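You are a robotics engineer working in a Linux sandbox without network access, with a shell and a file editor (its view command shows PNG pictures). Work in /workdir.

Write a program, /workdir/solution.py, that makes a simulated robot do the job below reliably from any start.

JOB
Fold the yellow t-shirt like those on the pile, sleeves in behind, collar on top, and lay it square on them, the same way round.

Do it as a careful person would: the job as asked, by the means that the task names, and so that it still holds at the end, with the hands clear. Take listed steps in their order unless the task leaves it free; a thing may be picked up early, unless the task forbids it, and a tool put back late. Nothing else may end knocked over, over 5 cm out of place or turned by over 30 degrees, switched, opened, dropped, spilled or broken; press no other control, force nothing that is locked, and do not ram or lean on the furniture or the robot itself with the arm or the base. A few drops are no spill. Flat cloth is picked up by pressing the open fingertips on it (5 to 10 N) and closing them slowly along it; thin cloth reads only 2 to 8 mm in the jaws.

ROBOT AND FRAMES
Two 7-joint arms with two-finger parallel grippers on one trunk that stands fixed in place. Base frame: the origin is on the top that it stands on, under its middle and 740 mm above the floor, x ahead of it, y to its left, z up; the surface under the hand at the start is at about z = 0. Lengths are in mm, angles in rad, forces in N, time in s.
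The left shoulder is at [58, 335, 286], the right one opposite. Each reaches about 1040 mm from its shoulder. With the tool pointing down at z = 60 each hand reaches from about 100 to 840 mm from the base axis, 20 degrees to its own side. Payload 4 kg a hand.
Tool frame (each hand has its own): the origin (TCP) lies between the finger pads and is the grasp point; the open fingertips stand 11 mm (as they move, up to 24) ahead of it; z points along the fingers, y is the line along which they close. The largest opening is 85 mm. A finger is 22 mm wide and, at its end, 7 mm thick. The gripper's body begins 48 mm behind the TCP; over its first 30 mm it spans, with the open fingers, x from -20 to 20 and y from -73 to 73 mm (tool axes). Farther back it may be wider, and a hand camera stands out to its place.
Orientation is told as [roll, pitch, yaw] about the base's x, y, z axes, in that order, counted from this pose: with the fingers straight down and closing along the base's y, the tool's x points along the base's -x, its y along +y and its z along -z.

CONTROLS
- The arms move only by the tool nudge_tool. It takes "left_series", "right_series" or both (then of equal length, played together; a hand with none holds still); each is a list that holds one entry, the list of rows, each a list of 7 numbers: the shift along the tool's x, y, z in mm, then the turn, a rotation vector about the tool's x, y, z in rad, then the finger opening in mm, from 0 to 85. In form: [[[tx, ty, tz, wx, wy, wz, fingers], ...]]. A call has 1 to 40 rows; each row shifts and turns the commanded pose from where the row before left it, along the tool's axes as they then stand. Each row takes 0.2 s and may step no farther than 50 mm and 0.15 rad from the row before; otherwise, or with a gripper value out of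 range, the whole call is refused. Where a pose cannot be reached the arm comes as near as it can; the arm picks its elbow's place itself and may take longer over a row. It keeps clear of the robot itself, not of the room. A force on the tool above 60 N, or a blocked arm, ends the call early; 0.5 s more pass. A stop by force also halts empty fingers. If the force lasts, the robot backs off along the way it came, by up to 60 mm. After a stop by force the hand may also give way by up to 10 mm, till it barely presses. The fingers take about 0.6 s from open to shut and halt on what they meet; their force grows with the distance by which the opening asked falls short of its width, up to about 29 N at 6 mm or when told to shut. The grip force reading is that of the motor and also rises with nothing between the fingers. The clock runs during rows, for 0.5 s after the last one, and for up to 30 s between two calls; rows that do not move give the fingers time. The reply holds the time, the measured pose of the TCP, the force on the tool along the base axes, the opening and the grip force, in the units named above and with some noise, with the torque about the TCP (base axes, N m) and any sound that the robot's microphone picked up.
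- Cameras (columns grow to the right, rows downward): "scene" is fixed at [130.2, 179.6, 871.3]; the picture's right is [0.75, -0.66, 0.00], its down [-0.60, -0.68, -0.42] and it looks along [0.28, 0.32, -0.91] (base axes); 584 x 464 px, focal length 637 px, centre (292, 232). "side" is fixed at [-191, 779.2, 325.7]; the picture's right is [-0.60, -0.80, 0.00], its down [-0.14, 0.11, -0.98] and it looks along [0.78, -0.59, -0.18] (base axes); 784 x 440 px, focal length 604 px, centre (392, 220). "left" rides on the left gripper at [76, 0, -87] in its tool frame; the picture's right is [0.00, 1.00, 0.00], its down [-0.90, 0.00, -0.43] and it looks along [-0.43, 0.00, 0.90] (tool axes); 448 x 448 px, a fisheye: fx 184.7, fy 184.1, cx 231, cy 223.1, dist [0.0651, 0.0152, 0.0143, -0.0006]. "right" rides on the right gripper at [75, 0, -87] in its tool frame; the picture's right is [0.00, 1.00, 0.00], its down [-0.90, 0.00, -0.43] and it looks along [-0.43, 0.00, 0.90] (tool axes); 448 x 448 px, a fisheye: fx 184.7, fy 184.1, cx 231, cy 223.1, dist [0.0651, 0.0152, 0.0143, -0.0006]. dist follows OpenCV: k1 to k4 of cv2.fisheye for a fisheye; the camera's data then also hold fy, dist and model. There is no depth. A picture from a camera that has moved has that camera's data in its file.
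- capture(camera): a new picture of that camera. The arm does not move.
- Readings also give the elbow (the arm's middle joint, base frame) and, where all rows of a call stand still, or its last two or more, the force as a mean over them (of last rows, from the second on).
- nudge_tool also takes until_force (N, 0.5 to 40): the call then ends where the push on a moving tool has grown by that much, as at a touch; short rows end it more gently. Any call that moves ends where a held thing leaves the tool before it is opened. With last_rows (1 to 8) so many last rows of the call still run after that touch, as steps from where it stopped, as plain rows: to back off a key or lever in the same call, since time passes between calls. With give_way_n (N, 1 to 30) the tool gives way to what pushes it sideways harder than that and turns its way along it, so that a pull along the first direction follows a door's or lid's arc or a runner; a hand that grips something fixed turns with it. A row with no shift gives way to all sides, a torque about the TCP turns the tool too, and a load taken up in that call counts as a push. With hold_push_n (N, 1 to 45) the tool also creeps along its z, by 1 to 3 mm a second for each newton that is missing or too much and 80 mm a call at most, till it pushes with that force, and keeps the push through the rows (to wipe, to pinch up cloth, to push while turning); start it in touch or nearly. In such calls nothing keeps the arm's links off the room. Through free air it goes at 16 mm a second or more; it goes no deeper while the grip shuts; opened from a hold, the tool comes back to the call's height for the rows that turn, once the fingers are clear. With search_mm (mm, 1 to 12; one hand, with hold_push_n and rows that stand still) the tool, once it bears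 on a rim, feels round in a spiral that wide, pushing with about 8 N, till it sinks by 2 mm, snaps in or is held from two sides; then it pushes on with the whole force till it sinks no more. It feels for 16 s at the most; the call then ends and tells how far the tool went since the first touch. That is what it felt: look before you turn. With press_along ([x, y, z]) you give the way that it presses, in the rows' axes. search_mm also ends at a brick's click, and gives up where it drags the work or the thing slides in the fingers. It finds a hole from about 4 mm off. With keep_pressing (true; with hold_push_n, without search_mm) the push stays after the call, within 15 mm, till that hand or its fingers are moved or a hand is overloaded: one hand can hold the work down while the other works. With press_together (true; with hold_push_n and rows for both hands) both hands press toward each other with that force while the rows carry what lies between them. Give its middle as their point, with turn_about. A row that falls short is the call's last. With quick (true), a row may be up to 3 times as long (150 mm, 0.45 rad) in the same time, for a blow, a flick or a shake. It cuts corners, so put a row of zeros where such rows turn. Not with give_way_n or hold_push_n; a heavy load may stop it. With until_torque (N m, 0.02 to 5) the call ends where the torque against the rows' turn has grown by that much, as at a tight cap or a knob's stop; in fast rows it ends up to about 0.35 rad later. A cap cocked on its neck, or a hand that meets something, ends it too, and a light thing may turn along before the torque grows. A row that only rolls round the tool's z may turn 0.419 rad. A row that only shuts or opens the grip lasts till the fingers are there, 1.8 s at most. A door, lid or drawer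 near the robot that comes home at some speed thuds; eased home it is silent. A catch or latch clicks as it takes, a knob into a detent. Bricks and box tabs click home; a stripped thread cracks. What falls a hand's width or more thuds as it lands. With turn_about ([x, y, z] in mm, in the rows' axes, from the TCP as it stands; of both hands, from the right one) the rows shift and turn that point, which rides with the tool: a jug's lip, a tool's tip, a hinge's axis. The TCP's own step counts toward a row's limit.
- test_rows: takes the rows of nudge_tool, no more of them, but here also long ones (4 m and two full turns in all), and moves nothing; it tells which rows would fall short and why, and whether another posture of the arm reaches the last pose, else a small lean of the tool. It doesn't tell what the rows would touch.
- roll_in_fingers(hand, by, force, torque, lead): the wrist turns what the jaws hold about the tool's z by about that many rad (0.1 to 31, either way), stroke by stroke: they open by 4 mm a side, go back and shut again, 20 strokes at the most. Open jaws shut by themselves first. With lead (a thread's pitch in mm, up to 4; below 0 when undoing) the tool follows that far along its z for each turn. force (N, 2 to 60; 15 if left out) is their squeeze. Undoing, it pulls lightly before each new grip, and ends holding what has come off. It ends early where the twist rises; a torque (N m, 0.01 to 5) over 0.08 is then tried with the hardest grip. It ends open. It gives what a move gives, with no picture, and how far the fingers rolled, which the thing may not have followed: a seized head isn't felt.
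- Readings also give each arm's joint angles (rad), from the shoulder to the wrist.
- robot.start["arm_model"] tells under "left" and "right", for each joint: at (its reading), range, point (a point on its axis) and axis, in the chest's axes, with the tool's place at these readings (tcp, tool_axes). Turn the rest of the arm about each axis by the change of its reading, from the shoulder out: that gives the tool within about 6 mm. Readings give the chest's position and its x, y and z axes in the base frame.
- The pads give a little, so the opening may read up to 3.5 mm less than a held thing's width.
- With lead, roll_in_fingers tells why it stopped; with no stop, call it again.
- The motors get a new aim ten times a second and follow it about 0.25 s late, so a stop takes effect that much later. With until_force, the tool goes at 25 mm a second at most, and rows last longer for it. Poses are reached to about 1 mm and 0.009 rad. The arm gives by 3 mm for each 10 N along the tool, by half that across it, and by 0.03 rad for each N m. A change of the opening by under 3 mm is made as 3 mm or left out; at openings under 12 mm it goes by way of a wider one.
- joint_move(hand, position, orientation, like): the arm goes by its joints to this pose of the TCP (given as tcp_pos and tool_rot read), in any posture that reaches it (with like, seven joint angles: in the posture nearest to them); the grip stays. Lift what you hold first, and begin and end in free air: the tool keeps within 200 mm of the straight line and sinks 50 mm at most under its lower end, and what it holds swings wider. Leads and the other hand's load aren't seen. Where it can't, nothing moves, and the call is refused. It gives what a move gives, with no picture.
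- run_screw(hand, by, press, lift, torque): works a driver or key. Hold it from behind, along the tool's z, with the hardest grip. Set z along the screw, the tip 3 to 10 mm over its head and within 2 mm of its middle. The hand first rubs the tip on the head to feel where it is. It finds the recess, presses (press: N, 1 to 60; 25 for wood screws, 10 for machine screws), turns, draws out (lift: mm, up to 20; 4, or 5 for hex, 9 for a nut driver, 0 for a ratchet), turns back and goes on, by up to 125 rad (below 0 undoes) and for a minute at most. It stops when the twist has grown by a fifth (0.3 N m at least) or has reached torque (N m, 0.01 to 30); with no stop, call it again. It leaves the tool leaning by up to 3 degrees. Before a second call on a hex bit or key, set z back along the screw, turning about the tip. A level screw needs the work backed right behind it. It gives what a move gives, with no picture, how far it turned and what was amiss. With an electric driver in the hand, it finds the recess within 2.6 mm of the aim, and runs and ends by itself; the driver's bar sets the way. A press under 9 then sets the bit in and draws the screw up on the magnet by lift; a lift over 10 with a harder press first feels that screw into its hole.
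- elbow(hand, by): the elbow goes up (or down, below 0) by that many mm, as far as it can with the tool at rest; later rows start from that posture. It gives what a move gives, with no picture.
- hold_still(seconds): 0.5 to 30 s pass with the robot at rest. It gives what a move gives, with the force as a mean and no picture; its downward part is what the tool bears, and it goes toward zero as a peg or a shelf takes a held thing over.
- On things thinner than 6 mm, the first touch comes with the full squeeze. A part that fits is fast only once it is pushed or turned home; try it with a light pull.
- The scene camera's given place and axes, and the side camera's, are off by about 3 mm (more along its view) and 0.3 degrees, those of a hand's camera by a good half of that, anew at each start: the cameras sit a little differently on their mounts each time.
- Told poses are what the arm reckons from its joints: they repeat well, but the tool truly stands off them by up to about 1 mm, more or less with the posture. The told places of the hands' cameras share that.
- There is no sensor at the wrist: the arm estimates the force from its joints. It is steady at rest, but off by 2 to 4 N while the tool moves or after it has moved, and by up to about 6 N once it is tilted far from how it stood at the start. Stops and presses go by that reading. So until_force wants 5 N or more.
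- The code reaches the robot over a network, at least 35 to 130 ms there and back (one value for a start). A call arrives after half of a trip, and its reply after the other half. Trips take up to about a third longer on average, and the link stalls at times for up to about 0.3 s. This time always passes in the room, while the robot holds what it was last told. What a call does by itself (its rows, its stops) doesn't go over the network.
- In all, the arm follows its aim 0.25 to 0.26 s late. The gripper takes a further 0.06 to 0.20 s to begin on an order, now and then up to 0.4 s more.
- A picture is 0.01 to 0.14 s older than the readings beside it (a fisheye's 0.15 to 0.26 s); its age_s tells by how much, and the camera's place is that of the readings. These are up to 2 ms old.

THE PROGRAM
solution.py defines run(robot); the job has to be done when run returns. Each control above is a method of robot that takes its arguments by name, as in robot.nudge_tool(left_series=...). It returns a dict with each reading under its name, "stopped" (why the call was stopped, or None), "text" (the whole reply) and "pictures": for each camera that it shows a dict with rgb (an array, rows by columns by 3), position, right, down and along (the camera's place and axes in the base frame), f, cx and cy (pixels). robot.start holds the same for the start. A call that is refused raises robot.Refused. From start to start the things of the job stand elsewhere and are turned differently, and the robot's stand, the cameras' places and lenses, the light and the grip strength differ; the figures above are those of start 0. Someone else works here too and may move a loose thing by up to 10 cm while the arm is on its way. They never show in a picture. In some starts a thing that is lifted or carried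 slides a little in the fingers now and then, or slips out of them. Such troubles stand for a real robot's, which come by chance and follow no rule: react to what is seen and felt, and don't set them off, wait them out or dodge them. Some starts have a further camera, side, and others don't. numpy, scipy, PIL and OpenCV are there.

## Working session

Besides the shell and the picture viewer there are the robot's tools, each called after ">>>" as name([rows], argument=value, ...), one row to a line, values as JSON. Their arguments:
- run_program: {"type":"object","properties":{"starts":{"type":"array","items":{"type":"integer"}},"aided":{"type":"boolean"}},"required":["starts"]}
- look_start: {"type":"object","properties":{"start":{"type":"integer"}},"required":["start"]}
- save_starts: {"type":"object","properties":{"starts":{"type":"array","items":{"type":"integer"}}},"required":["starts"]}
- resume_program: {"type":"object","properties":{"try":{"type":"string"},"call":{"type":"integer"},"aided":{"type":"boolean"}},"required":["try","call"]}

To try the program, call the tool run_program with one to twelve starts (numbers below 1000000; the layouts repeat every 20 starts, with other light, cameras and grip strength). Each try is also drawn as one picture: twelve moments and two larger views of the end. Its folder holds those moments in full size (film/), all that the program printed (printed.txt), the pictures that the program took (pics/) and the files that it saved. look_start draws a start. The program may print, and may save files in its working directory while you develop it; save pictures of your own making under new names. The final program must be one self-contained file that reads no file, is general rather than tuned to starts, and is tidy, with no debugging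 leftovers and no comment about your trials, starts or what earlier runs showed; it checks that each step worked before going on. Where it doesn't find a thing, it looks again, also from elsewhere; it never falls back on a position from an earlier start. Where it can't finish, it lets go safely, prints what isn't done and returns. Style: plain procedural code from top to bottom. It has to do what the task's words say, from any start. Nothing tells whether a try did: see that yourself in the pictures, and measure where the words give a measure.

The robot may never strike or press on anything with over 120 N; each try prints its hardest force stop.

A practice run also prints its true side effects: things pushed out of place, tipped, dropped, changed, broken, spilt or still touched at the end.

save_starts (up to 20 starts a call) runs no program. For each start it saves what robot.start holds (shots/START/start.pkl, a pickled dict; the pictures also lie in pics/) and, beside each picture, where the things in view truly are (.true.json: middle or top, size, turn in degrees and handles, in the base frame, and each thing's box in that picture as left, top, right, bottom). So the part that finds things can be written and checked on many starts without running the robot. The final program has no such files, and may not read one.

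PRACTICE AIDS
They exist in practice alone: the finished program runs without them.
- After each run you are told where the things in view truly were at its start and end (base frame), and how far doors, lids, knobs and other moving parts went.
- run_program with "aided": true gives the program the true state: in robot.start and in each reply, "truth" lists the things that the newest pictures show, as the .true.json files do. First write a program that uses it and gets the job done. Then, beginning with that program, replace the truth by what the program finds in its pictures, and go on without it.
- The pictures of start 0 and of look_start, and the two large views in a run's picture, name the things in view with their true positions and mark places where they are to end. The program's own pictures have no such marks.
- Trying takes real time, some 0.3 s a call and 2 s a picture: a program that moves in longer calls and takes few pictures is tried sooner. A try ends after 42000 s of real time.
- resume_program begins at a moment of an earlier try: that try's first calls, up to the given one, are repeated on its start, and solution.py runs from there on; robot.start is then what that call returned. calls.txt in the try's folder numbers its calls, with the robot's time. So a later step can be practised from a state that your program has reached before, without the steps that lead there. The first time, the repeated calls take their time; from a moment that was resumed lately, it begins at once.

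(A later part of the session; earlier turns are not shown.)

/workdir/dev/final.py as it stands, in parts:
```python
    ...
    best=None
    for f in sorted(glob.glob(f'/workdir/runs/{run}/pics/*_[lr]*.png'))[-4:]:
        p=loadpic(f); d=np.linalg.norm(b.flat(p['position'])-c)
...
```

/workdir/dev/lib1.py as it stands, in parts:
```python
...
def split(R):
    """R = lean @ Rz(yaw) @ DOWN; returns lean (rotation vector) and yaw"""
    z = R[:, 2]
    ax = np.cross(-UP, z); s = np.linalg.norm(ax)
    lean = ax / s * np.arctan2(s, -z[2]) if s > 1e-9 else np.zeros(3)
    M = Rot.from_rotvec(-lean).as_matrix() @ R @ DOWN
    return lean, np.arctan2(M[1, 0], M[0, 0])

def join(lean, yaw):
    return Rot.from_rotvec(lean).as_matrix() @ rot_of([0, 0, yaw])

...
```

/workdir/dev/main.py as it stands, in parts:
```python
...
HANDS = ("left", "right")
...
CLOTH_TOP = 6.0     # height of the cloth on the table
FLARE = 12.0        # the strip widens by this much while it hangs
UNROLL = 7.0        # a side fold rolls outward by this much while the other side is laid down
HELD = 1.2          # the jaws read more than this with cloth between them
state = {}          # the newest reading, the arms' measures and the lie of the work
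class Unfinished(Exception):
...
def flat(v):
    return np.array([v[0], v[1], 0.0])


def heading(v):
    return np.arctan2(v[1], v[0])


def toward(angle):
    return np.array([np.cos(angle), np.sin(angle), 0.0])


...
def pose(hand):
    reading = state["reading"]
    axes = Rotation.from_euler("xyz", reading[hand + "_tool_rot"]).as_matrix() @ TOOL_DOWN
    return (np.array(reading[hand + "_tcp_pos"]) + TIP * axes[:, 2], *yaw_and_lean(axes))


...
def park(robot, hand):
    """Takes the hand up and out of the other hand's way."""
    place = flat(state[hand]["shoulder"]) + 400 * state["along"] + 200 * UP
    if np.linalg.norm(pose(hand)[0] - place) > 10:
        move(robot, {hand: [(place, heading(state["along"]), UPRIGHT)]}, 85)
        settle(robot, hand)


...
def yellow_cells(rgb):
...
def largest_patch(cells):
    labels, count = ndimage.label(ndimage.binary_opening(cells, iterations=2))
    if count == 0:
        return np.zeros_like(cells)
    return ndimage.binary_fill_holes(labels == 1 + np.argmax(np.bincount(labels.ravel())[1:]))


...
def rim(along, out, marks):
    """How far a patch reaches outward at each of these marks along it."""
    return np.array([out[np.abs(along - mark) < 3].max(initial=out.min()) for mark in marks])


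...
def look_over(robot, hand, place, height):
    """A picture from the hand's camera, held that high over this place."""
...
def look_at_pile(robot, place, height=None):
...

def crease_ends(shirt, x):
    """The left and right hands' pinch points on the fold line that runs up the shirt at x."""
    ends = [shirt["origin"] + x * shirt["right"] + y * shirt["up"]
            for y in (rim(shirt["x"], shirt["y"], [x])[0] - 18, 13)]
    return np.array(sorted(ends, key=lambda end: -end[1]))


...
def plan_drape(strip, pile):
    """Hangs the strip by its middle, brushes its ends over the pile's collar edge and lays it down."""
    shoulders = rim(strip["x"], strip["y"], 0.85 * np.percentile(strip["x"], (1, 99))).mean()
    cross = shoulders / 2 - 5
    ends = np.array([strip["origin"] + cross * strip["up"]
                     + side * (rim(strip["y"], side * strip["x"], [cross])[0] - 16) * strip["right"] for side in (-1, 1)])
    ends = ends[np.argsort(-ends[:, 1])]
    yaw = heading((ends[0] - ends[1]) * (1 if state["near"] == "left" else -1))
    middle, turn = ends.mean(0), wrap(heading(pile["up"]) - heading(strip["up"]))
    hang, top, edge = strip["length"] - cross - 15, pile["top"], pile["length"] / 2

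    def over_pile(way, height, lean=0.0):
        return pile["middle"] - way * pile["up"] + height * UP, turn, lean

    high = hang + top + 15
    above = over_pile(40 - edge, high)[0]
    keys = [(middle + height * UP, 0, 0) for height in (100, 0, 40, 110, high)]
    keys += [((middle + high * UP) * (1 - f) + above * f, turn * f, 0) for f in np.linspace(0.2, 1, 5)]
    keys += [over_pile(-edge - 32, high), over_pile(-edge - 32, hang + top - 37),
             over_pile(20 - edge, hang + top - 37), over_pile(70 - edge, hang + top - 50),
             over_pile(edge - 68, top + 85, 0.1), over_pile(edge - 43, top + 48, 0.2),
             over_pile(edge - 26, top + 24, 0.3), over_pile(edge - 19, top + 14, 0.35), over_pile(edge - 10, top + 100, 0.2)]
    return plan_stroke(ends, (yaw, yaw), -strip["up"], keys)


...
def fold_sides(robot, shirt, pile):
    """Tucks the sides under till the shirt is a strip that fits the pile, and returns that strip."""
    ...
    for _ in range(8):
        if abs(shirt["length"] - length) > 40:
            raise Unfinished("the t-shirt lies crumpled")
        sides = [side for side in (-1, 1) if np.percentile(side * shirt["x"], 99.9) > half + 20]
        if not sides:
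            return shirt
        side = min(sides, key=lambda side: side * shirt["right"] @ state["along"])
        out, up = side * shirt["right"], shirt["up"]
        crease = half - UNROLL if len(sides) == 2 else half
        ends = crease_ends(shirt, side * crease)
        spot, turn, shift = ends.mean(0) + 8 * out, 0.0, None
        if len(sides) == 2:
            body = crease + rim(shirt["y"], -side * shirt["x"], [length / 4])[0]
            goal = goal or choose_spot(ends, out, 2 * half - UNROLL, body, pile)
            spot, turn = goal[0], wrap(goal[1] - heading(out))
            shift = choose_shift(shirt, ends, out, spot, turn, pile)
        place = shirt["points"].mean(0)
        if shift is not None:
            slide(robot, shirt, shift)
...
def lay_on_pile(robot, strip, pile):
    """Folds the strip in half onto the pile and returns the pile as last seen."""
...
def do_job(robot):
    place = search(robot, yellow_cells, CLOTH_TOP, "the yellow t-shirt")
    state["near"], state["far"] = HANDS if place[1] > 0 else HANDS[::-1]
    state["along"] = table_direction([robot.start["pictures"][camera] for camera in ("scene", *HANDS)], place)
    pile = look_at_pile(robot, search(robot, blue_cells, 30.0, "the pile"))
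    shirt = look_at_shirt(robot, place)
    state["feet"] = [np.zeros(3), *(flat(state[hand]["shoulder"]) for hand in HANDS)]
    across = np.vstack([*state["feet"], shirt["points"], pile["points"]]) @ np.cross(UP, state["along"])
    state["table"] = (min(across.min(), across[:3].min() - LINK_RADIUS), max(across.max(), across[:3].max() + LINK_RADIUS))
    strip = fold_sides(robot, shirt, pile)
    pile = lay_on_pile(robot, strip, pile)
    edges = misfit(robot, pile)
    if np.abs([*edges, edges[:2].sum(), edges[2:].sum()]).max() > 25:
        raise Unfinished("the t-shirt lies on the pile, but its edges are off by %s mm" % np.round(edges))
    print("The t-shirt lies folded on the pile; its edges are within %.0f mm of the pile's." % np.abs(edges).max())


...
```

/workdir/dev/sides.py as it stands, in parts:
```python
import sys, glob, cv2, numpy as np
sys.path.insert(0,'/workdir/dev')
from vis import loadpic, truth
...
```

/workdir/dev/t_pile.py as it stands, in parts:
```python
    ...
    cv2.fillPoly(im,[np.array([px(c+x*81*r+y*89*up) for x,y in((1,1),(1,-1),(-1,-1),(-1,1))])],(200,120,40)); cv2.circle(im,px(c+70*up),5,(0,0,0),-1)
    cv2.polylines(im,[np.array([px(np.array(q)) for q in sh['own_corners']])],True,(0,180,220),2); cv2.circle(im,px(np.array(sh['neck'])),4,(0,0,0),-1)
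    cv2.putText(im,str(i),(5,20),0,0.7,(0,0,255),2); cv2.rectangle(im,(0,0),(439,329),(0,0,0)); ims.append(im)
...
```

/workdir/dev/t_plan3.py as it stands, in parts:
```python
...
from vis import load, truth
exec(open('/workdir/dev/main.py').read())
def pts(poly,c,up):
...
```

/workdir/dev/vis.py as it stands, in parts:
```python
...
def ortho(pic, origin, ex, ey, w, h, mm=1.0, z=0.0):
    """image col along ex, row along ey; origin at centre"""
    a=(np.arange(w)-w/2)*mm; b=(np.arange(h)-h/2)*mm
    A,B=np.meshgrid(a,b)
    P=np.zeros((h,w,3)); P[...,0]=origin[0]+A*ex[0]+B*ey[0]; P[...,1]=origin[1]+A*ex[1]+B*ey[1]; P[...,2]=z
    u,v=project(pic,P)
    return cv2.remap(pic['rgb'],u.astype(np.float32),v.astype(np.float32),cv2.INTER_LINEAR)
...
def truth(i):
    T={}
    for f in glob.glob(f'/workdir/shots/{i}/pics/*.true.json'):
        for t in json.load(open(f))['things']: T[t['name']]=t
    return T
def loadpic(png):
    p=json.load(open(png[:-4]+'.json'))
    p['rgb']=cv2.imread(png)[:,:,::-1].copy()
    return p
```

View /workdir/pics/m.png

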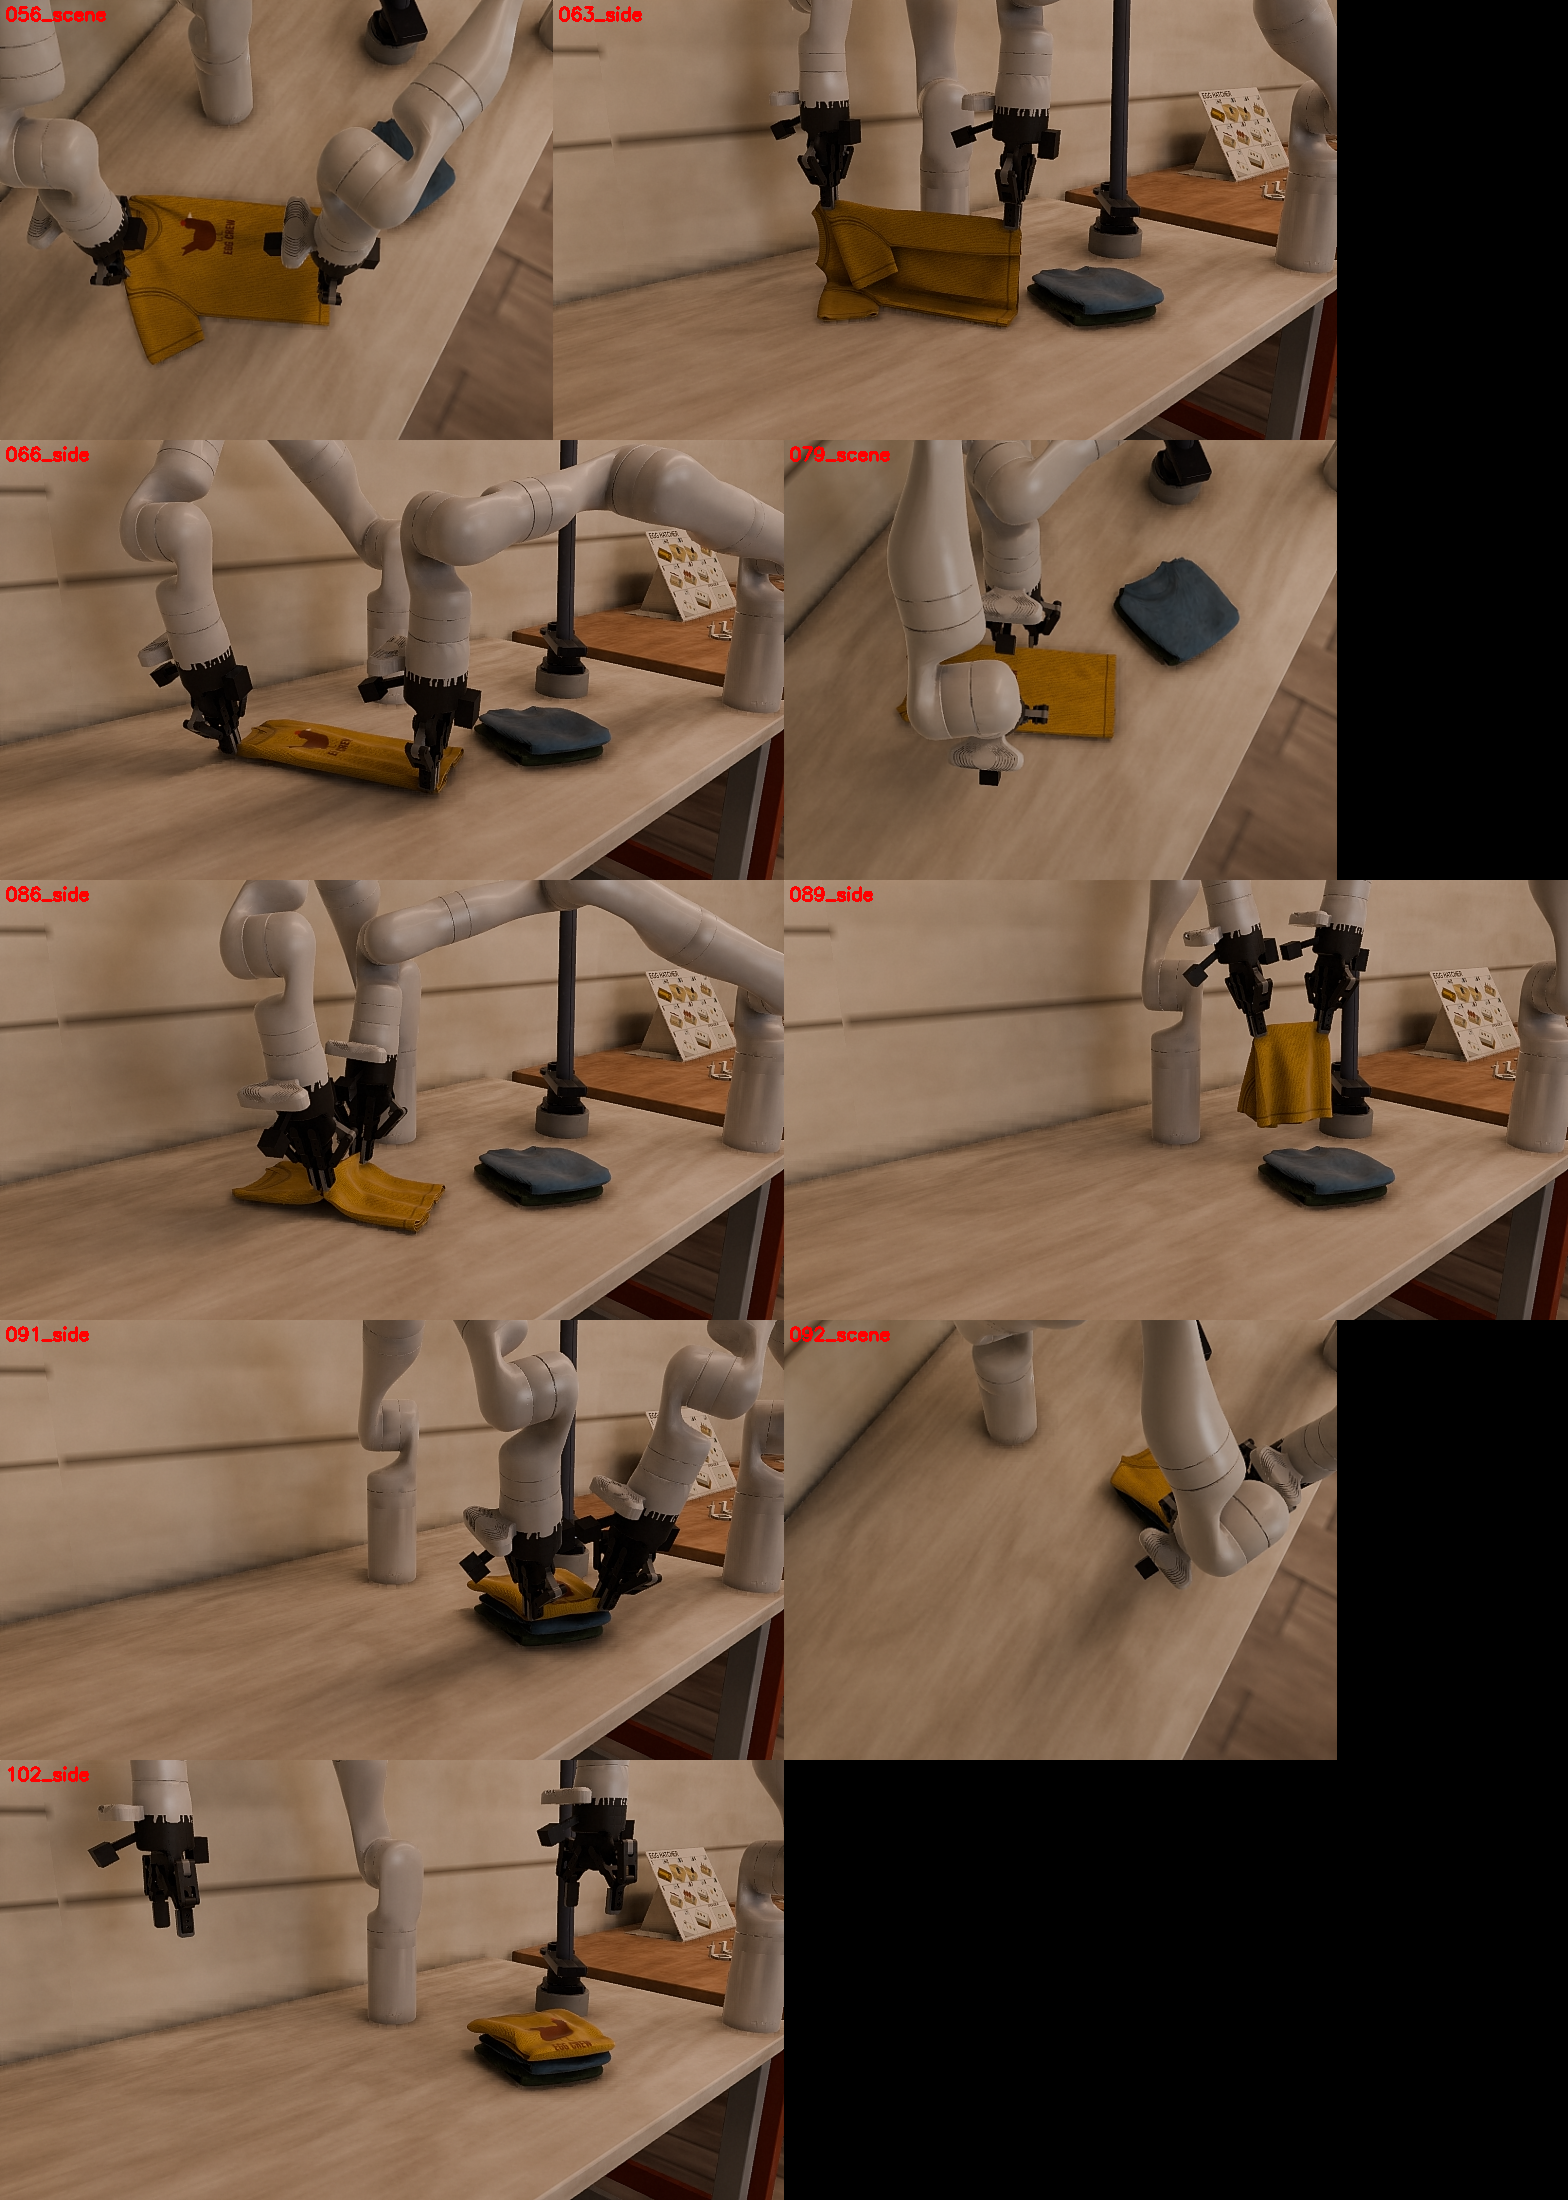

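```bash
cd /workdir && cp dev/main.py dev/old/main_011.py && python3 - <<'EOF'
import re
s=open('dev/main.py').read()
s=s.replace('''FLARE = 12.0        # the strip widens by this much while it hangs
''','''FLARE = 20.0        # the strip widens by this much while it hangs
TAPER = 8.0         # and its last fold by this much more at the shoulder
''')
s=s.replace('''def crease_ends(shirt, x):
    """The left and right hands' pinch points on the fold line that runs up the shirt at x."""
    ends = [shirt["origin"] + x * shirt["right"] + y * shirt["up"]
            for y in (rim(shirt["x"], shirt["y"], [x])[0] - 18, 13)]
''','''def crease_ends(shirt, hem, shoulder):
    """The left and right hands' pinch points on the fold line, which is that far off the middle at its two ends."""
    ends = [shirt["origin"] + x * shirt["right"] + y * shirt["up"]
            for x, y in ((shoulder, rim(shirt["x"], shirt["y"], [shoulder])[0] - 18), (hem, 13))]
''')
s=s.replace('''        crease = half - UNROLL if len(sides) == 2 else half
        ends = crease_ends(shirt, side * crease)
''','''        hem, crease = (half - UNROLL,) * 2 if len(sides) == 2 else (half, half - TAPER)
        ends = crease_ends(shirt, side * hem, side * crease)
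''')
s=s.replace('''    strip = fold_sides(robot, shirt, pile)
    pile = lay_on_pile(robot, strip, pile)
''','''    strip = fold_sides(robot, shirt, pile)
    park(robot, state["near"])
    pile = lay_on_pile(robot, strip, look_at_pile(robot, pile["middle"], pile["height"]))
''')
s=s.replace("over_pile(edge - 26, top + 24, 0.3), over_pile(edge - 19, top + 14, 0.35)","over_pile(edge - 27, top + 27, 0.3), over_pile(edge - 21, top + 17, 0.35)")
open('dev/main.py','w').write(s)
EOF
cat > dev/wrap.py <<'EOF'


import time as _time, sys as _sys, os as _os, json as _json
_T = [_time.time()]
def _out(*a):
    with open('log.txt', 'a') as f:
        print(*a, file=f)
_keep = keep
def _names(n=3, d=2):
    f = _sys._getframe(d); names = []
    while f and len(names) < n and f.f_code.co_name != '<module>':
        if not f.f_code.co_name.startswith('_'): names.append(f.f_code.co_name)
        f = f.f_back
    return '<'.join(names)
def keep(reply):
    _keep(reply)
    r = reply
    out = f"[{r['time_s']:.1f}] {_names()} real {_time.time()-_T[0]:.0f}"
    for h in HANDS:
        p, y, l = pose(h)
        out += f" | {h[0]} {np.round(p).astype(int).tolist()} y{y:.2f} l{np.linalg.norm(l):.2f} Fz{r[h+'_ft_force'][2]} w{r[h+'_grip_width']} q137={r[h+'_joint angles'][0]:.1f},{r[h+'_joint angles'][2]:.1f},{r[h+'_joint angles'][6]:.1f}"
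    for l in r['text'].split('\n'):
        if l.strip() and not l.startswith(('left_', 'right_', 'chest', 'time_s')) and 'joints allow' not in l and 'so far' not in l: out += f"\n    !! [{r['time_s']:.0f}] " + l
    _out(out)
    return reply

def _side(robot):
    for cam in ('side', 'scene'):
        try:
            r = robot.capture(camera=cam)
            if 'truth' in r: _out('T', _json.dumps(r['truth'], default=str))
            return
        except robot.Refused:
            pass

def _log(name, show, after=None):
    inner = globals()[name]
    def _w(*a, **k):
        r = inner(*a, **k)
        _out('#', name, show(r, *a))
        if after: after(a[0])
        return r
    globals()[name] = _w

def _shirt(s, *a):
    L = s['length']; m = [20, L / 2 - 10, L - 50]
    return 'origin %s up %.1f len %.0f L %s R %s' % (s['origin'][:2].round(), np.degrees(heading(s['up'])), L, rim(s['y'], -s['x'], m).round(), rim(s['y'], s['x'], m).round()) + ' max %.0f %.0f' % (-s['x'].min(), s['x'].max())
def _pile(p, *a):
    if p: state['_pile'] = p
    return p and 'middle %s dir %.1f size %.0f %.0f top %.0f' % (p['middle'][:2].round(), np.degrees(heading(p['up'])) - 90, p['width'], p['length'], p['top'])
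def _corners(robot):
    _side(robot)
    p = state['_pile']
    for sx, sy in ((-1, 1), (1, -1), (1, 1)):
        look_over(robot, state['far'], p['middle'] + 82 * sx * p['right'] + 88 * sy * p['up'], 330)
    r = robot.capture(camera='scene')
    if 'truth' in r: _out('T', _json.dumps(r['truth'], default=str))
_log('look_at_shirt', _shirt)
_log('look_at_pile', _pile)
_log('glimpse_pile', _pile)
_log('has_moved', lambda r, *a: r)
_log('choose_shift', lambda r, *a: r)
_log('take_hold', lambda r, *a: (r, [state['reading'][h + '_grip_width'] for h in HANDS]))
_log('follow', lambda r, *a: (r, list(a[2])[-1], [state['reading'][h + '_grip_width'] for h in HANDS]), _side)
_log('misfit', lambda r, *a: r.round(), _corners)
_run = run
def run(robot):
    _out('# cwd', _os.getcwd(), list(robot.start['pictures']))
    _pick(robot)
    _run(robot)

def _pick(robot):
    global TAPER
    TAPER = (0.0, 6.0, 12.0)[int(robot.start['left_tcp_pos'][0] * 10) % 3]
    _out('# TAPER', TAPER)
EOF
cat dev/main.py dev/wrap.py > solution.py && python3 -c "import ast;ast.parse(open('solution.py').read())" && grep -n "crease_ends" dev/*.py | head
```

```text
dev/main.py:471:def crease_ends(shirt, hem, shoulder):
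dev/main.py:674:        ends = crease_ends(shirt, side * hem, side * crease)
dev/t_plan3.py:38:        side=min((-1,1), key=lambda side: side * shirt["right"] @ state["along"]); out=side*shirt['right']; ends=crease_ends(shirt,side*cr)
dev/t_plan3.py:45:    shirt=measure_shirt(pts(outline(*((cr,300) if side<0 else (300,cr))),c,up),up); out=-side*shirt['right']; ends=crease_ends(shirt,-side*half)
```

>>> run_program(starts=[41,46,50,52,53,55,58,59,40,49,42,45], aided=true)

```text
start 41: the program ran to its end; ended at 172 s after 101 calls; force stops 0; side effects: none; picture: runs/012_start41/film.png
truly, at the start (base frame, mm): yellow t-shirt middle [390.0, 419.0, 2.0], its own corners (two of the hem, then the upper outer ends) [[319.0, 634.0, 2.0], [164.0, 414.0, 4.0], [342.0, 198.0, 3.0], [582.0, 540.0, 3.0]], the middle of its top edge [522.0, 327.0, 2.0], 100% lying open; folded blue t-shirt middle [155.0, 129.0, 30.0], turned -116.0 degrees; folded green t-shirt middle [168.0, 133.0, 10.0], turned -119.0 degrees
truly, at the end (base frame, mm): yellow t-shirt middle [148.0, 137.0, 53.0], its own corners (two of the hem, then the upper outer ends) [[230.0, 147.0, 50.0], [196.0, 68.0, 49.0], [187.0, 116.0, 45.0], [181.0, 88.0, 55.0]], the middle of its top edge [233.0, 105.0, 42.0], 30% lying open; folded blue t-shirt middle [155.0, 129.0, 30.0], turned -116.0 degrees; folded green t-shirt middle [168.0, 133.0, 10.0], turned -119.0 degrees
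The t-shirt lies folded on the pile; its edges are within 14 mm of the pile's.

start 46: the program ran to its end; ended at 146 s after 94 calls; force stops 0; side effects: none; picture: runs/012_start46/film.png
truly, at the start (base frame, mm): yellow t-shirt middle [471.0, -297.0, 2.0], its own corners (two of the hem, then the upper outer ends) [[693.0, -252.0, 2.0], [493.0, -72.0, 4.0], [257.0, -222.0, 3.0], [567.0, -502.0, 3.0]], the middle of its top edge [363.0, -417.0, 2.0], 100% lying open; folded blue t-shirt middle [242.0, -6.0, 30.0], turned 112.0 degrees; folded green t-shirt middle [233.0, -9.0, 10.0], turned 110.0 degrees
truly, at the end (base frame, mm): yellow t-shirt middle [244.0, -5.0, 52.0], its own corners (two of the hem, then the upper outer ends) [[196.0, -98.0, 46.0], [165.0, 6.0, 50.0], [193.0, -34.0, 47.0], [188.0, -15.0, 53.0]], the middle of its top edge [170.0, -47.0, 42.0], 31% lying open; folded blue t-shirt middle [242.0, -6.0, 30.0], turned 112.0 degrees; folded green t-shirt middle [233.0, -9.0, 10.0], turned 110.0 degrees
The t-shirt lies folded on the pile; its edges are within 15 mm of the pile's.

start 50: the program ran to its end; ended at 179 s after 101 calls; force stops 0; side effects: none; picture: runs/012_start50/film.png
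truly, at the start (base frame, mm): yellow t-shirt middle [398.0, 374.0, 2.0], its own corners (two of the hem, then the upper outer ends) [[434.0, 597.0, 2.0], [195.0, 473.0, 4.0], [253.0, 199.0, 3.0], [624.0, 393.0, 3.0]], the middle of its top edge [473.0, 231.0, 2.0], 100% lying open; folded blue t-shirt middle [108.0, 130.0, 30.0], turned -142.0 degrees; folded green t-shirt middle [112.0, 122.0, 10.0], turned -144.0 degrees
truly, at the end (base frame, mm): yellow t-shirt middle [107.0, 139.0, 52.0], its own corners (two of the hem, then the upper outer ends) [[218.0, 126.0, 52.0], [114.0, 50.0, 49.0], [139.0, 113.0, 45.0], [126.0, 90.0, 56.0]], the middle of its top edge [167.0, 80.0, 42.0], 30% lying open; folded blue t-shirt middle [108.0, 131.0, 30.0], turned -142.0 degrees; folded green t-shirt middle [112.0, 122.0, 10.0], turned -144.0 degrees
The t-shirt lies folded on the pile; its edges are within 20 mm of the pile's.

start 52: the program ran to its end; ended at 162 s after 100 calls; force stops 0; side effects: none; picture: runs/012_start52/film.png
truly, at the start (base frame, mm): yellow t-shirt middle [405.0, 433.0, 2.0], its own corners (two of the hem, then the upper outer ends) [[412.0, 659.0, 2.0], [191.0, 505.0, 4.0], [283.0, 241.0, 3.0], [627.0, 480.0, 3.0]], the middle of its top edge [497.0, 300.0, 2.0], 100% lying open; folded blue t-shirt middle [180.0, 107.0, 30.0], turned -166.0 degrees; folded green t-shirt middle [185.0, 101.0, 10.0], turned -169.0 degrees
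truly, at the end (base frame, mm): yellow t-shirt middle [177.0, 110.0, 52.0], its own corners (two of the hem, then the upper outer ends) [[244.0, 49.0, 46.0], [146.0, 31.0, 53.0], [187.0, 54.0, 46.0], [166.0, 58.0, 51.0]], the middle of its top edge [212.0, 24.0, 41.0], 32% lying open; folded blue t-shirt middle [180.0, 107.0, 30.0], turned -166.0 degrees; folded green t-shirt middle [185.0, 101.0, 10.0], turned -169.0 degrees
The t-shirt lies folded on the pile; its edges are within 13 mm of the pile's.

start 53: the program ran to its end; ended at 169 s after 101 calls; force stops 0; side effects: none; picture: runs/012_start53/film.png
truly, at the start (base frame, mm): yellow t-shirt middle [457.0, -274.0, 2.0], its own corners (two of the hem, then the upper outer ends) [[682.0, -251.0, 2.0], [501.0, -52.0, 4.0], [252.0, -178.0, 3.0], [533.0, -487.0, 3.0]], the middle of its top edge [338.0, -382.0, 2.0], 100% lying open; folded blue t-shirt middle [250.0, 57.0, 30.0], turned 132.0 degrees; folded green t-shirt middle [244.0, 51.0, 10.0], turned 130.0 degrees
truly, at the end (base frame, mm): yellow t-shirt middle [251.0, 60.0, 52.0], its own corners (two of the hem, then the upper outer ends) [[222.0, -13.0, 55.0], [173.0, 38.0, 49.0], [231.0, 8.0, 52.0], [193.0, 40.0, 52.0]], the middle of its top edge [187.0, -1.0, 43.0], 30% lying open; folded blue t-shirt middle [250.0, 57.0, 30.0], turned 132.0 degrees; folded green t-shirt middle [244.0, 51.0, 10.0], turned 130.0 degrees
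The t-shirt lies folded on the pile; its edges are within 8 mm of the pile's.

start 55: the program ran to its end; ended at 148 s after 96 calls; force stops 0; side effects: none; picture: runs/012_start55/film.png
truly, at the start (base frame, mm): yellow t-shirt middle [457.0, -314.0, 2.0], its own corners (two of the hem, then the upper outer ends) [[679.0, -270.0, 2.0], [480.0, -89.0, 4.0], [244.0, -238.0, 3.0], [553.0, -519.0, 3.0]], the middle of its top edge [349.0, -433.0, 2.0], 100% lying open; folded blue t-shirt middle [224.0, -10.0, 30.0], turned 126.0 degrees; folded green t-shirt middle [215.0, -12.0, 10.0], turned 123.0 degrees
truly, at the end (base frame, mm): yellow t-shirt middle [232.0, -7.0, 52.0], its own corners (two of the hem, then the upper outer ends) [[200.0, -86.0, 49.0], [144.0, -13.0, 54.0], [212.0, -59.0, 48.0], [181.0, -22.0, 51.0]], the middle of its top edge [158.0, -59.0, 42.0], 30% lying open; folded blue t-shirt middle [224.0, -10.0, 30.0], turned 126.0 degrees; folded green t-shirt middle [215.0, -12.0, 10.0], turned 123.0 degrees
The t-shirt lies folded on the pile; its edges are within 9 mm of the pile's.

start 58: the program ran to its end; ended at 159 s after 102 calls; force stops 0; side effects: none; picture: runs/012_start58/film.png
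truly, at the start (base frame, mm): yellow t-shirt middle [555.0, -351.0, 2.0], its own corners (two of the hem, then the upper outer ends) [[780.0, -320.0, 2.0], [592.0, -128.0, 4.0], [347.0, -263.0, 3.0], [639.0, -562.0, 3.0]], the middle of its top edge [440.0, -463.0, 2.0], 100% lying open; folded blue t-shirt middle [249.0, -65.0, 30.0], turned 157.0 degrees; folded green t-shirt middle [253.0, -78.0, 10.0], turned 154.0 degrees
truly, at the end (base frame, mm): yellow t-shirt middle [251.0, -59.0, 53.0], its own corners (two of the hem, then the upper outer ends) [[258.0, -146.0, 50.0], [192.0, -109.0, 50.0], [238.0, -100.0, 45.0], [213.0, -81.0, 55.0]], the middle of its top edge [218.0, -143.0, 45.0], 30% lying open; folded blue t-shirt middle [249.0, -65.0, 30.0], turned 157.0 degrees; folded green t-shirt middle [253.0, -78.0, 10.0], turned 154.0 degrees
The t-shirt lies folded on the pile; its edges are within 8 mm of the pile's.

start 59: the program ran to its end; ended at 165 s after 101 calls; force stops 0; side effects: none; picture: runs/012_start59/film.png
truly, at the start (base frame, mm): yellow t-shirt middle [432.0, 446.0, 2.0], its own corners (two of the hem, then the upper outer ends) [[391.0, 669.0, 2.0], [207.0, 473.0, 4.0], [353.0, 234.0, 3.0], [639.0, 539.0, 3.0]], the middle of its top edge [549.0, 336.0, 2.0], 100% lying open; folded blue t-shirt middle [199.0, 165.0, 30.0], turned -119.0 degrees; folded green t-shirt middle [213.0, 168.0, 10.0], turned -122.0 degrees
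truly, at the end (base frame, mm): yellow t-shirt middle [192.0, 169.0, 52.0], its own corners (two of the hem, then the upper outer ends) [[292.0, 190.0, 48.0], [236.0, 93.0, 49.0], [237.0, 179.0, 46.0], [220.0, 127.0, 54.0]], the middle of its top edge [271.0, 130.0, 42.0], 30% lying open; folded blue t-shirt middle [199.0, 165.0, 30.0], turned -119.0 degrees; folded green t-shirt middle [213.0, 168.0, 10.0], turned -122.0 degrees
The t-shirt lies folded on the pile; its edges are within 12 mm of the pile's.

start 40: the program ran to its end; ended at 184 s after 113 calls; force stops 0; side effects: none; picture: runs/012_start40/film.png
truly, at the start (base frame, mm): yellow t-shirt middle [484.0, 409.0, 2.0], its own corners (two of the hem, then the upper outer ends) [[426.0, 627.0, 2.0], [258.0, 417.0, 4.0], [422.0, 191.0, 3.0], [683.0, 517.0, 3.0]], the middle of its top edge [610.0, 308.0, 2.0], 100% lying open; folded blue t-shirt middle [147.0, 190.0, 30.0], turned -140.0 degrees; folded green t-shirt middle [152.0, 183.0, 10.0], turned -143.0 degrees
truly, at the end (base frame, mm): yellow t-shirt middle [141.0, 199.0, 52.0], its own corners (two of the hem, then the upper outer ends) [[233.0, 182.0, 49.0], [157.0, 119.0, 51.0], [184.0, 178.0, 51.0], [177.0, 151.0, 54.0]], the middle of its top edge [196.0, 130.0, 42.0], 30% lying open; folded blue t-shirt middle [147.0, 190.0, 30.0], turned -140.0 degrees; folded green t-shirt middle [152.0, 183.0, 10.0], turned -143.0 degrees
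The t-shirt lies folded on the pile; its edges are within 16 mm of the pile's.

start 49: the program ran to its end; ended at 169 s after 100 calls; force stops 0; side effects: none; picture: runs/012_start49/film.png
truly, at the start (base frame, mm): yellow t-shirt middle [395.0, 449.0, 2.0], its own corners (two of the hem, then the upper outer ends) [[308.0, 658.0, 2.0], [170.0, 427.0, 4.0], [363.0, 224.0, 3.0], [578.0, 583.0, 3.0]], the middle of its top edge [534.0, 366.0, 2.0], 100% lying open; folded blue t-shirt middle [141.0, 140.0, 30.0], turned -130.0 degrees; folded green t-shirt middle [152.0, 138.0, 10.0], turned -133.0 degrees
truly, at the end (base frame, mm): yellow t-shirt middle [133.0, 147.0, 53.0], its own corners (two of the hem, then the upper outer ends) [[257.0, 179.0, 41.0], [172.0, 72.0, 48.0], [176.0, 125.0, 45.0], [110.0, 95.0, 56.0]], the middle of its top edge [208.0, 101.0, 42.0], 29% lying open; folded blue t-shirt middle [141.0, 140.0, 30.0], turned -130.0 degrees; folded green t-shirt middle [152.0, 138.0, 10.0], turned -133.0 degrees
The t-shirt lies folded on the pile; its edges are within 15 mm of the pile's.

start 42: the program ran to its end; ended at 182 s after 106 calls; force stops 0; side effects: none; picture: runs/012_start42/film.png
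truly, at the start (base frame, mm): yellow t-shirt middle [367.0, 437.0, 2.0], its own corners (two of the hem, then the upper outer ends) [[364.0, 663.0, 2.0], [150.0, 501.0, 4.0], [254.0, 241.0, 3.0], [587.0, 493.0, 3.0]], the middle of its top edge [464.0, 309.0, 2.0], 100% lying open; folded blue t-shirt middle [160.0, 120.0, 30.0], turned -112.0 degrees; folded green t-shirt middle [172.0, 124.0, 10.0], turned -114.0 degrees
truly, at the end (base frame, mm): yellow t-shirt middle [152.0, 125.0, 53.0], its own corners (two of the hem, then the upper outer ends) [[243.0, 149.0, 49.0], [201.0, 50.0, 48.0], [195.0, 113.0, 50.0], [179.0, 77.0, 55.0]], the middle of its top edge [240.0, 106.0, 42.0], 29% lying open; folded blue t-shirt middle [160.0, 120.0, 30.0], turned -112.0 degrees; folded green t-shirt middle [172.0, 124.0, 10.0], turned -114.0 degrees
The t-shirt lies folded on the pile; its edges are within 9 mm of the pile's.

start 45: the program ran to its end; ended at 181 s after 107 calls; force stops 0; side effects: none; picture: runs/012_start45/film.png
truly, at the start (base frame, mm): yellow t-shirt middle [468.0, 392.0, 2.0], its own corners (two of the hem, then the upper outer ends) [[424.0, 614.0, 2.0], [243.0, 415.0, 4.0], [392.0, 179.0, 3.0], [674.0, 488.0, 3.0]], the middle of its top edge [587.0, 284.0, 2.0], 100% lying open; folded blue t-shirt middle [211.0, 119.0, 30.0], turned -168.0 degrees; folded green t-shirt middle [217.0, 114.0, 10.0], turned -171.0 degrees
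truly, at the end (base frame, mm): yellow t-shirt middle [204.0, 127.0, 54.0], its own corners (two of the hem, then the upper outer ends) [[264.0, 52.0, 51.0], [180.0, 48.0, 50.0], [203.0, 79.0, 55.0], [169.0, 104.0, 55.0]], the middle of its top edge [231.0, 40.0, 42.0], 29% lying open; folded blue t-shirt middle [211.0, 119.0, 30.0], turned -168.0 degrees; folded green t-shirt middle [217.0, 114.0, 10.0], turned -171.0 degrees
The t-shirt lies folded on the pile; its edges are within 10 mm of the pile's.
```

```bash
cd /workdir; ls runs/012_start41; cat > dev/true_outline.py <<'EOF'
import sys, glob, json, os, re, cv2, numpy as np
sys.path.insert(0,'/workdir/dev')
from vis import loadpic, truth, ortho
import main as b
# usage: true_outline.py out run... : outline from the views above two opposite corners, in the true pile's frame
def pile_of(n):
    p=truth(n%20).get('folded blue t-shirt')
    if p is None: return np.array([111,145,0.]), np.radians(143+90)
    return b.flat(p['centre']), np.radians(p['yaw']+90)
ims=[]
for run in sys.argv[2:]:
    n=int(run.split('start')[1]); c,a=pile_of(n); up=b.toward(a); r=np.cross(up,b.UP)
    fs=sorted(glob.glob(f'/workdir/runs/{run}/pics/*_[lr]*.png'))[-3:]
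    K=0.55; N=480; px=lambda x,y:(int(N/2+x/K),int(N/2-y/K))
    views=[ortho(loadpic(f),c,r,-up,N,N,K,z=54) for f in fs]
    ms=[b.largest_patch(b.yellow_cells(cv2.GaussianBlur(v.astype(np.float32),(0,0),1.2))) for v in views]
    pts=[((np.nonzero(m)[1]-N/2)*K,(N/2-np.nonzero(m)[0])*K) for m in ms]
    marks=[-70,-35,0,35,62]
    L=b.rim(pts[0][1],-pts[0][0],marks); R=b.rim(pts[1][1],pts[1][0],marks)
    Lm,Rm=-pts[0][0].min(),pts[1][0].max(); T=pts[0][1].max(); B=-pts[1][1].min()
    log=open(f'/workdir/runs/{run}/log.txt').read()
    par=' '.join(re.findall(r'# (?:TAPER|PAR) (.*)',log))
    tz=''
    ts=[l for l in log.split('\n') if l.startswith('T ')]
    if ts:
        for t in json.loads(ts[-1][2:]):
            if t['name'].startswith('yellow'):
                f=lambda p:[int(round((np.array(p)-c)@r)),int(round((np.array(p)-c)@up))]
                tz='top %d mid %s neck %s own %s'%(t['top_z'],f(t['centre']),f(t['neck']),[f(p) for p in t['own_corners']])
    print(run[-8:],par,'L',L.round().astype(int),'R',R.round().astype(int),'| L%+.0f R%+.0f T%+.0f B%+.0f %.0fx%.0f'%(Lm-81.5,Rm-81.5,T-89,B-89,Lm+Rm,T+B),tz)
    yy,xx=np.mgrid[:N,:N]
    rgb=np.where((xx+yy<N)[...,None],views[0],views[1]); m=ms[0]
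    im=np.clip(rgb[:,:,::-1]*(200/max(np.percentile(views[0][...,0][m],70),1)),0,255).astype(np.uint8).copy()
    cv2.rectangle(im,px(-81.5,89),px(81.5,-89),(255,0,0),1)
    cv2.putText(im,run+' '+par,(5,18),0,0.6,(0,0,255),2); ims.append(im)
while len(ims)%4 and len(ims)>4: ims.append(ims[0]*0)
cv2.imwrite('/workdir/pics/'+sys.argv[1],np.vstack([np.hstack(ims[i:i+4]) for i in range(0,len(ims),4)]))
EOF
python3 dev/true_outline.py f.png 012_start{41,46,50,52,53,55,58,59,40,49,42,45}; for n in 41 46 50 52 53 55 58 59 40 49 42 45; do echo $n $(grep '^# look_at_shirt' runs/012_start$n/log.txt | tail -1 | sed 's/.*len/len/'); done; grep -h '# cwd' runs/012_start41/log.txt; grep '!!' runs/012_start*/log.txt | cut -c1-220
```

```text
calls.txt
film
film.png
log.txt
pics
printed.txt
solution.py
_start41 6.0 L [74 78 88 96 96] R [73 73 72 74 70] | L+15 R-7 T+5 B+0 171x183 top 73 mid [-4, -10] neck [-13, 81] own [[-49, 60], [37, 64], [-2, 34], [25, 41]]
_start46 6.0 L [69 77 86 96 96] R [76 79 84 90 91] | L+15 R+10 T+4 B-2 188x180 top 78 mid [0, -2] neck [-11, 82] own [[-68, 77], [40, 67], [-8, 56], [12, 53]]
_start50 6.0 L [ 75  80  89 100  97] R [80 81 82 84 82] | L+21 R+3 T+3 B-2 187x179 top 73 mid [-5, -8] neck [-16, 76] own [[-84, 71], [45, 67], [-14, 32], [10, 43]]
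_start52 6.0 L [72 76 82 87 92] R [79 78 84 91 96] | L+11 R+16 T+9 B-4 190x184 top 79 mid [2, -4] neck [-11, 88] own [[-48, 72], [51, 66], [6, 53], [25, 44]]
_start53 0.0 L [64 72 76 84 88] R [73 79 82 87 89] | L+6 R+8 T+8 B-4 177x183 top 72 mid [2, -3] neck [-1, 86] own [[-33, 68], [37, 70], [-24, 47], [26, 54]]
_start55 0.0 L [75 78 86 93 94] R [72 70 75 79 80] | L+13 R-1 T+2 B+4 174x184 top 72 mid [-2, -8] neck [-1, 82] own [[-47, 64], [45, 66], [-33, 39], [16, 42]]
_start58 0.0 L [76 78 82 85 85] R [74 76 80 81 75] | L+4 R-0 T+6 B+2 167x186 top 72 mid [1, -6] neck [-2, 84] own [[-40, 71], [35, 63], [-4, 37], [27, 29]]
_start59 0.0 L [75 79 85 91 95] R [78 81 81 82 83] | L+14 R+2 T+6 B-2 179x182 top 73 mid [0, -8] neck [-4, 80] own [[-67, 69], [45, 67], [-31, 26], [23, 37]]
_start40 0.0 L [73 76 89 99 91] R [75 80 81 79 75] | L+18 R-0 T-4 B+8 180x183 top 76 mid [-1, -11] neck [1, 77] own [[-61, 61], [38, 61], [-21, 33], [2, 49]]
_start49 12.0 L [ 68  78  89  97 102] R [74 75 76 79 76] | L+20 R-2 T+5 B+1 182x184 top 72 mid [0, -11] neck [-13, 76] own [[-104, 64], [32, 67], [-11, 36], [54, 5]]
_start42 12.0 L [69 76 81 87 89] R [78 78 81 81 78] | L+8 R-0 T+7 B-0 171x185 top 73 mid [-2, -9] neck [-17, 79] own [[-58, 66], [50, 64], [-7, 35], [33, 34]]
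_start45 12.0 L [68 67 70 71 76] R [79 79 77 79 78] | L-6 R-2 T+2 B+5 156x185 top 74 mid [5, -9] neck [-3, 81] own [[-38, 77], [45, 63], [16, 37], [44, 6]]
41 len 347 L [69. 67. 64.] R [82. 79. 73.] max 70 83
46 len 354 L [65. 65. 65.] R [80. 82. 78.] max 66 83
50 len 349 L [65. 65. 68.] R [90. 88. 78.] max 68 90
52 len 348 L [64. 63. 64.] R [91. 90. 77.] max 65 92
53 len 345 L [74. 73. 74.] R [70. 70. 71.] max 74 72
55 len 344 L [67. 69. 72.] R [77. 79. 77.] max 73 79
58 len 347 L [68. 70. 71.] R [74. 77. 72.] max 72 77
59 len 344 L [74. 75. 75.] R [76. 75. 73.] max 76 76
40 len 346 L [76. 73. 74.] R [78. 74. 70.] max 77 78
49 len 351 L [59. 58. 62.] R [86. 82. 75.] max 62 87
42 len 349 L [62. 62. 62.] R [91. 88. 78.] max 64 91
45 len 350 L [69. 66. 63.] R [86. 83. 75.] max 69 87
# cwd /workdir/runs/012_start41 ['scene', 'right', 'left', 'side']
runs/012_start40/log.txt:    !! [169] right hand out of reach, approached as far as the arm can: row 6 (row 6: the arm would meet the other arm; short by 16.0 mm and 0.017 rad)
runs/012_start40/log.txt:    !! [173] left hand out of reach, approached as far as the arm can: row 1 (row 1: the arm would meet the other arm; short by 22.0 mm and 0.035 rad)
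runs/012_start40/log.txt:    !! [175] right hand out of reach, approached as far as the arm can: row 4 (row 4: the arm would meet the other arm; short by 6.0 mm and 0.017 rad)
runs/012_start40/log.txt:    !! [177] right hand out of reach, approached as far as the arm can: row 1 (row 1: the arm would meet the other arm; short by 39.0 mm and 0.035 rad)
runs/012_start41/log.txt:    !! [168] right hand out of reach, approached as far as the arm can: row 6 (row 6: the arm would meet the robot's body; short by 4.0 mm and 0.017 rad)
runs/012_start50/log.txt:    !! [177] right hand out of reach, approached as far as the arm can: row 2 (row 2: the arm would meet the robot's body; short by 27.0 mm and 0.035 rad)
```

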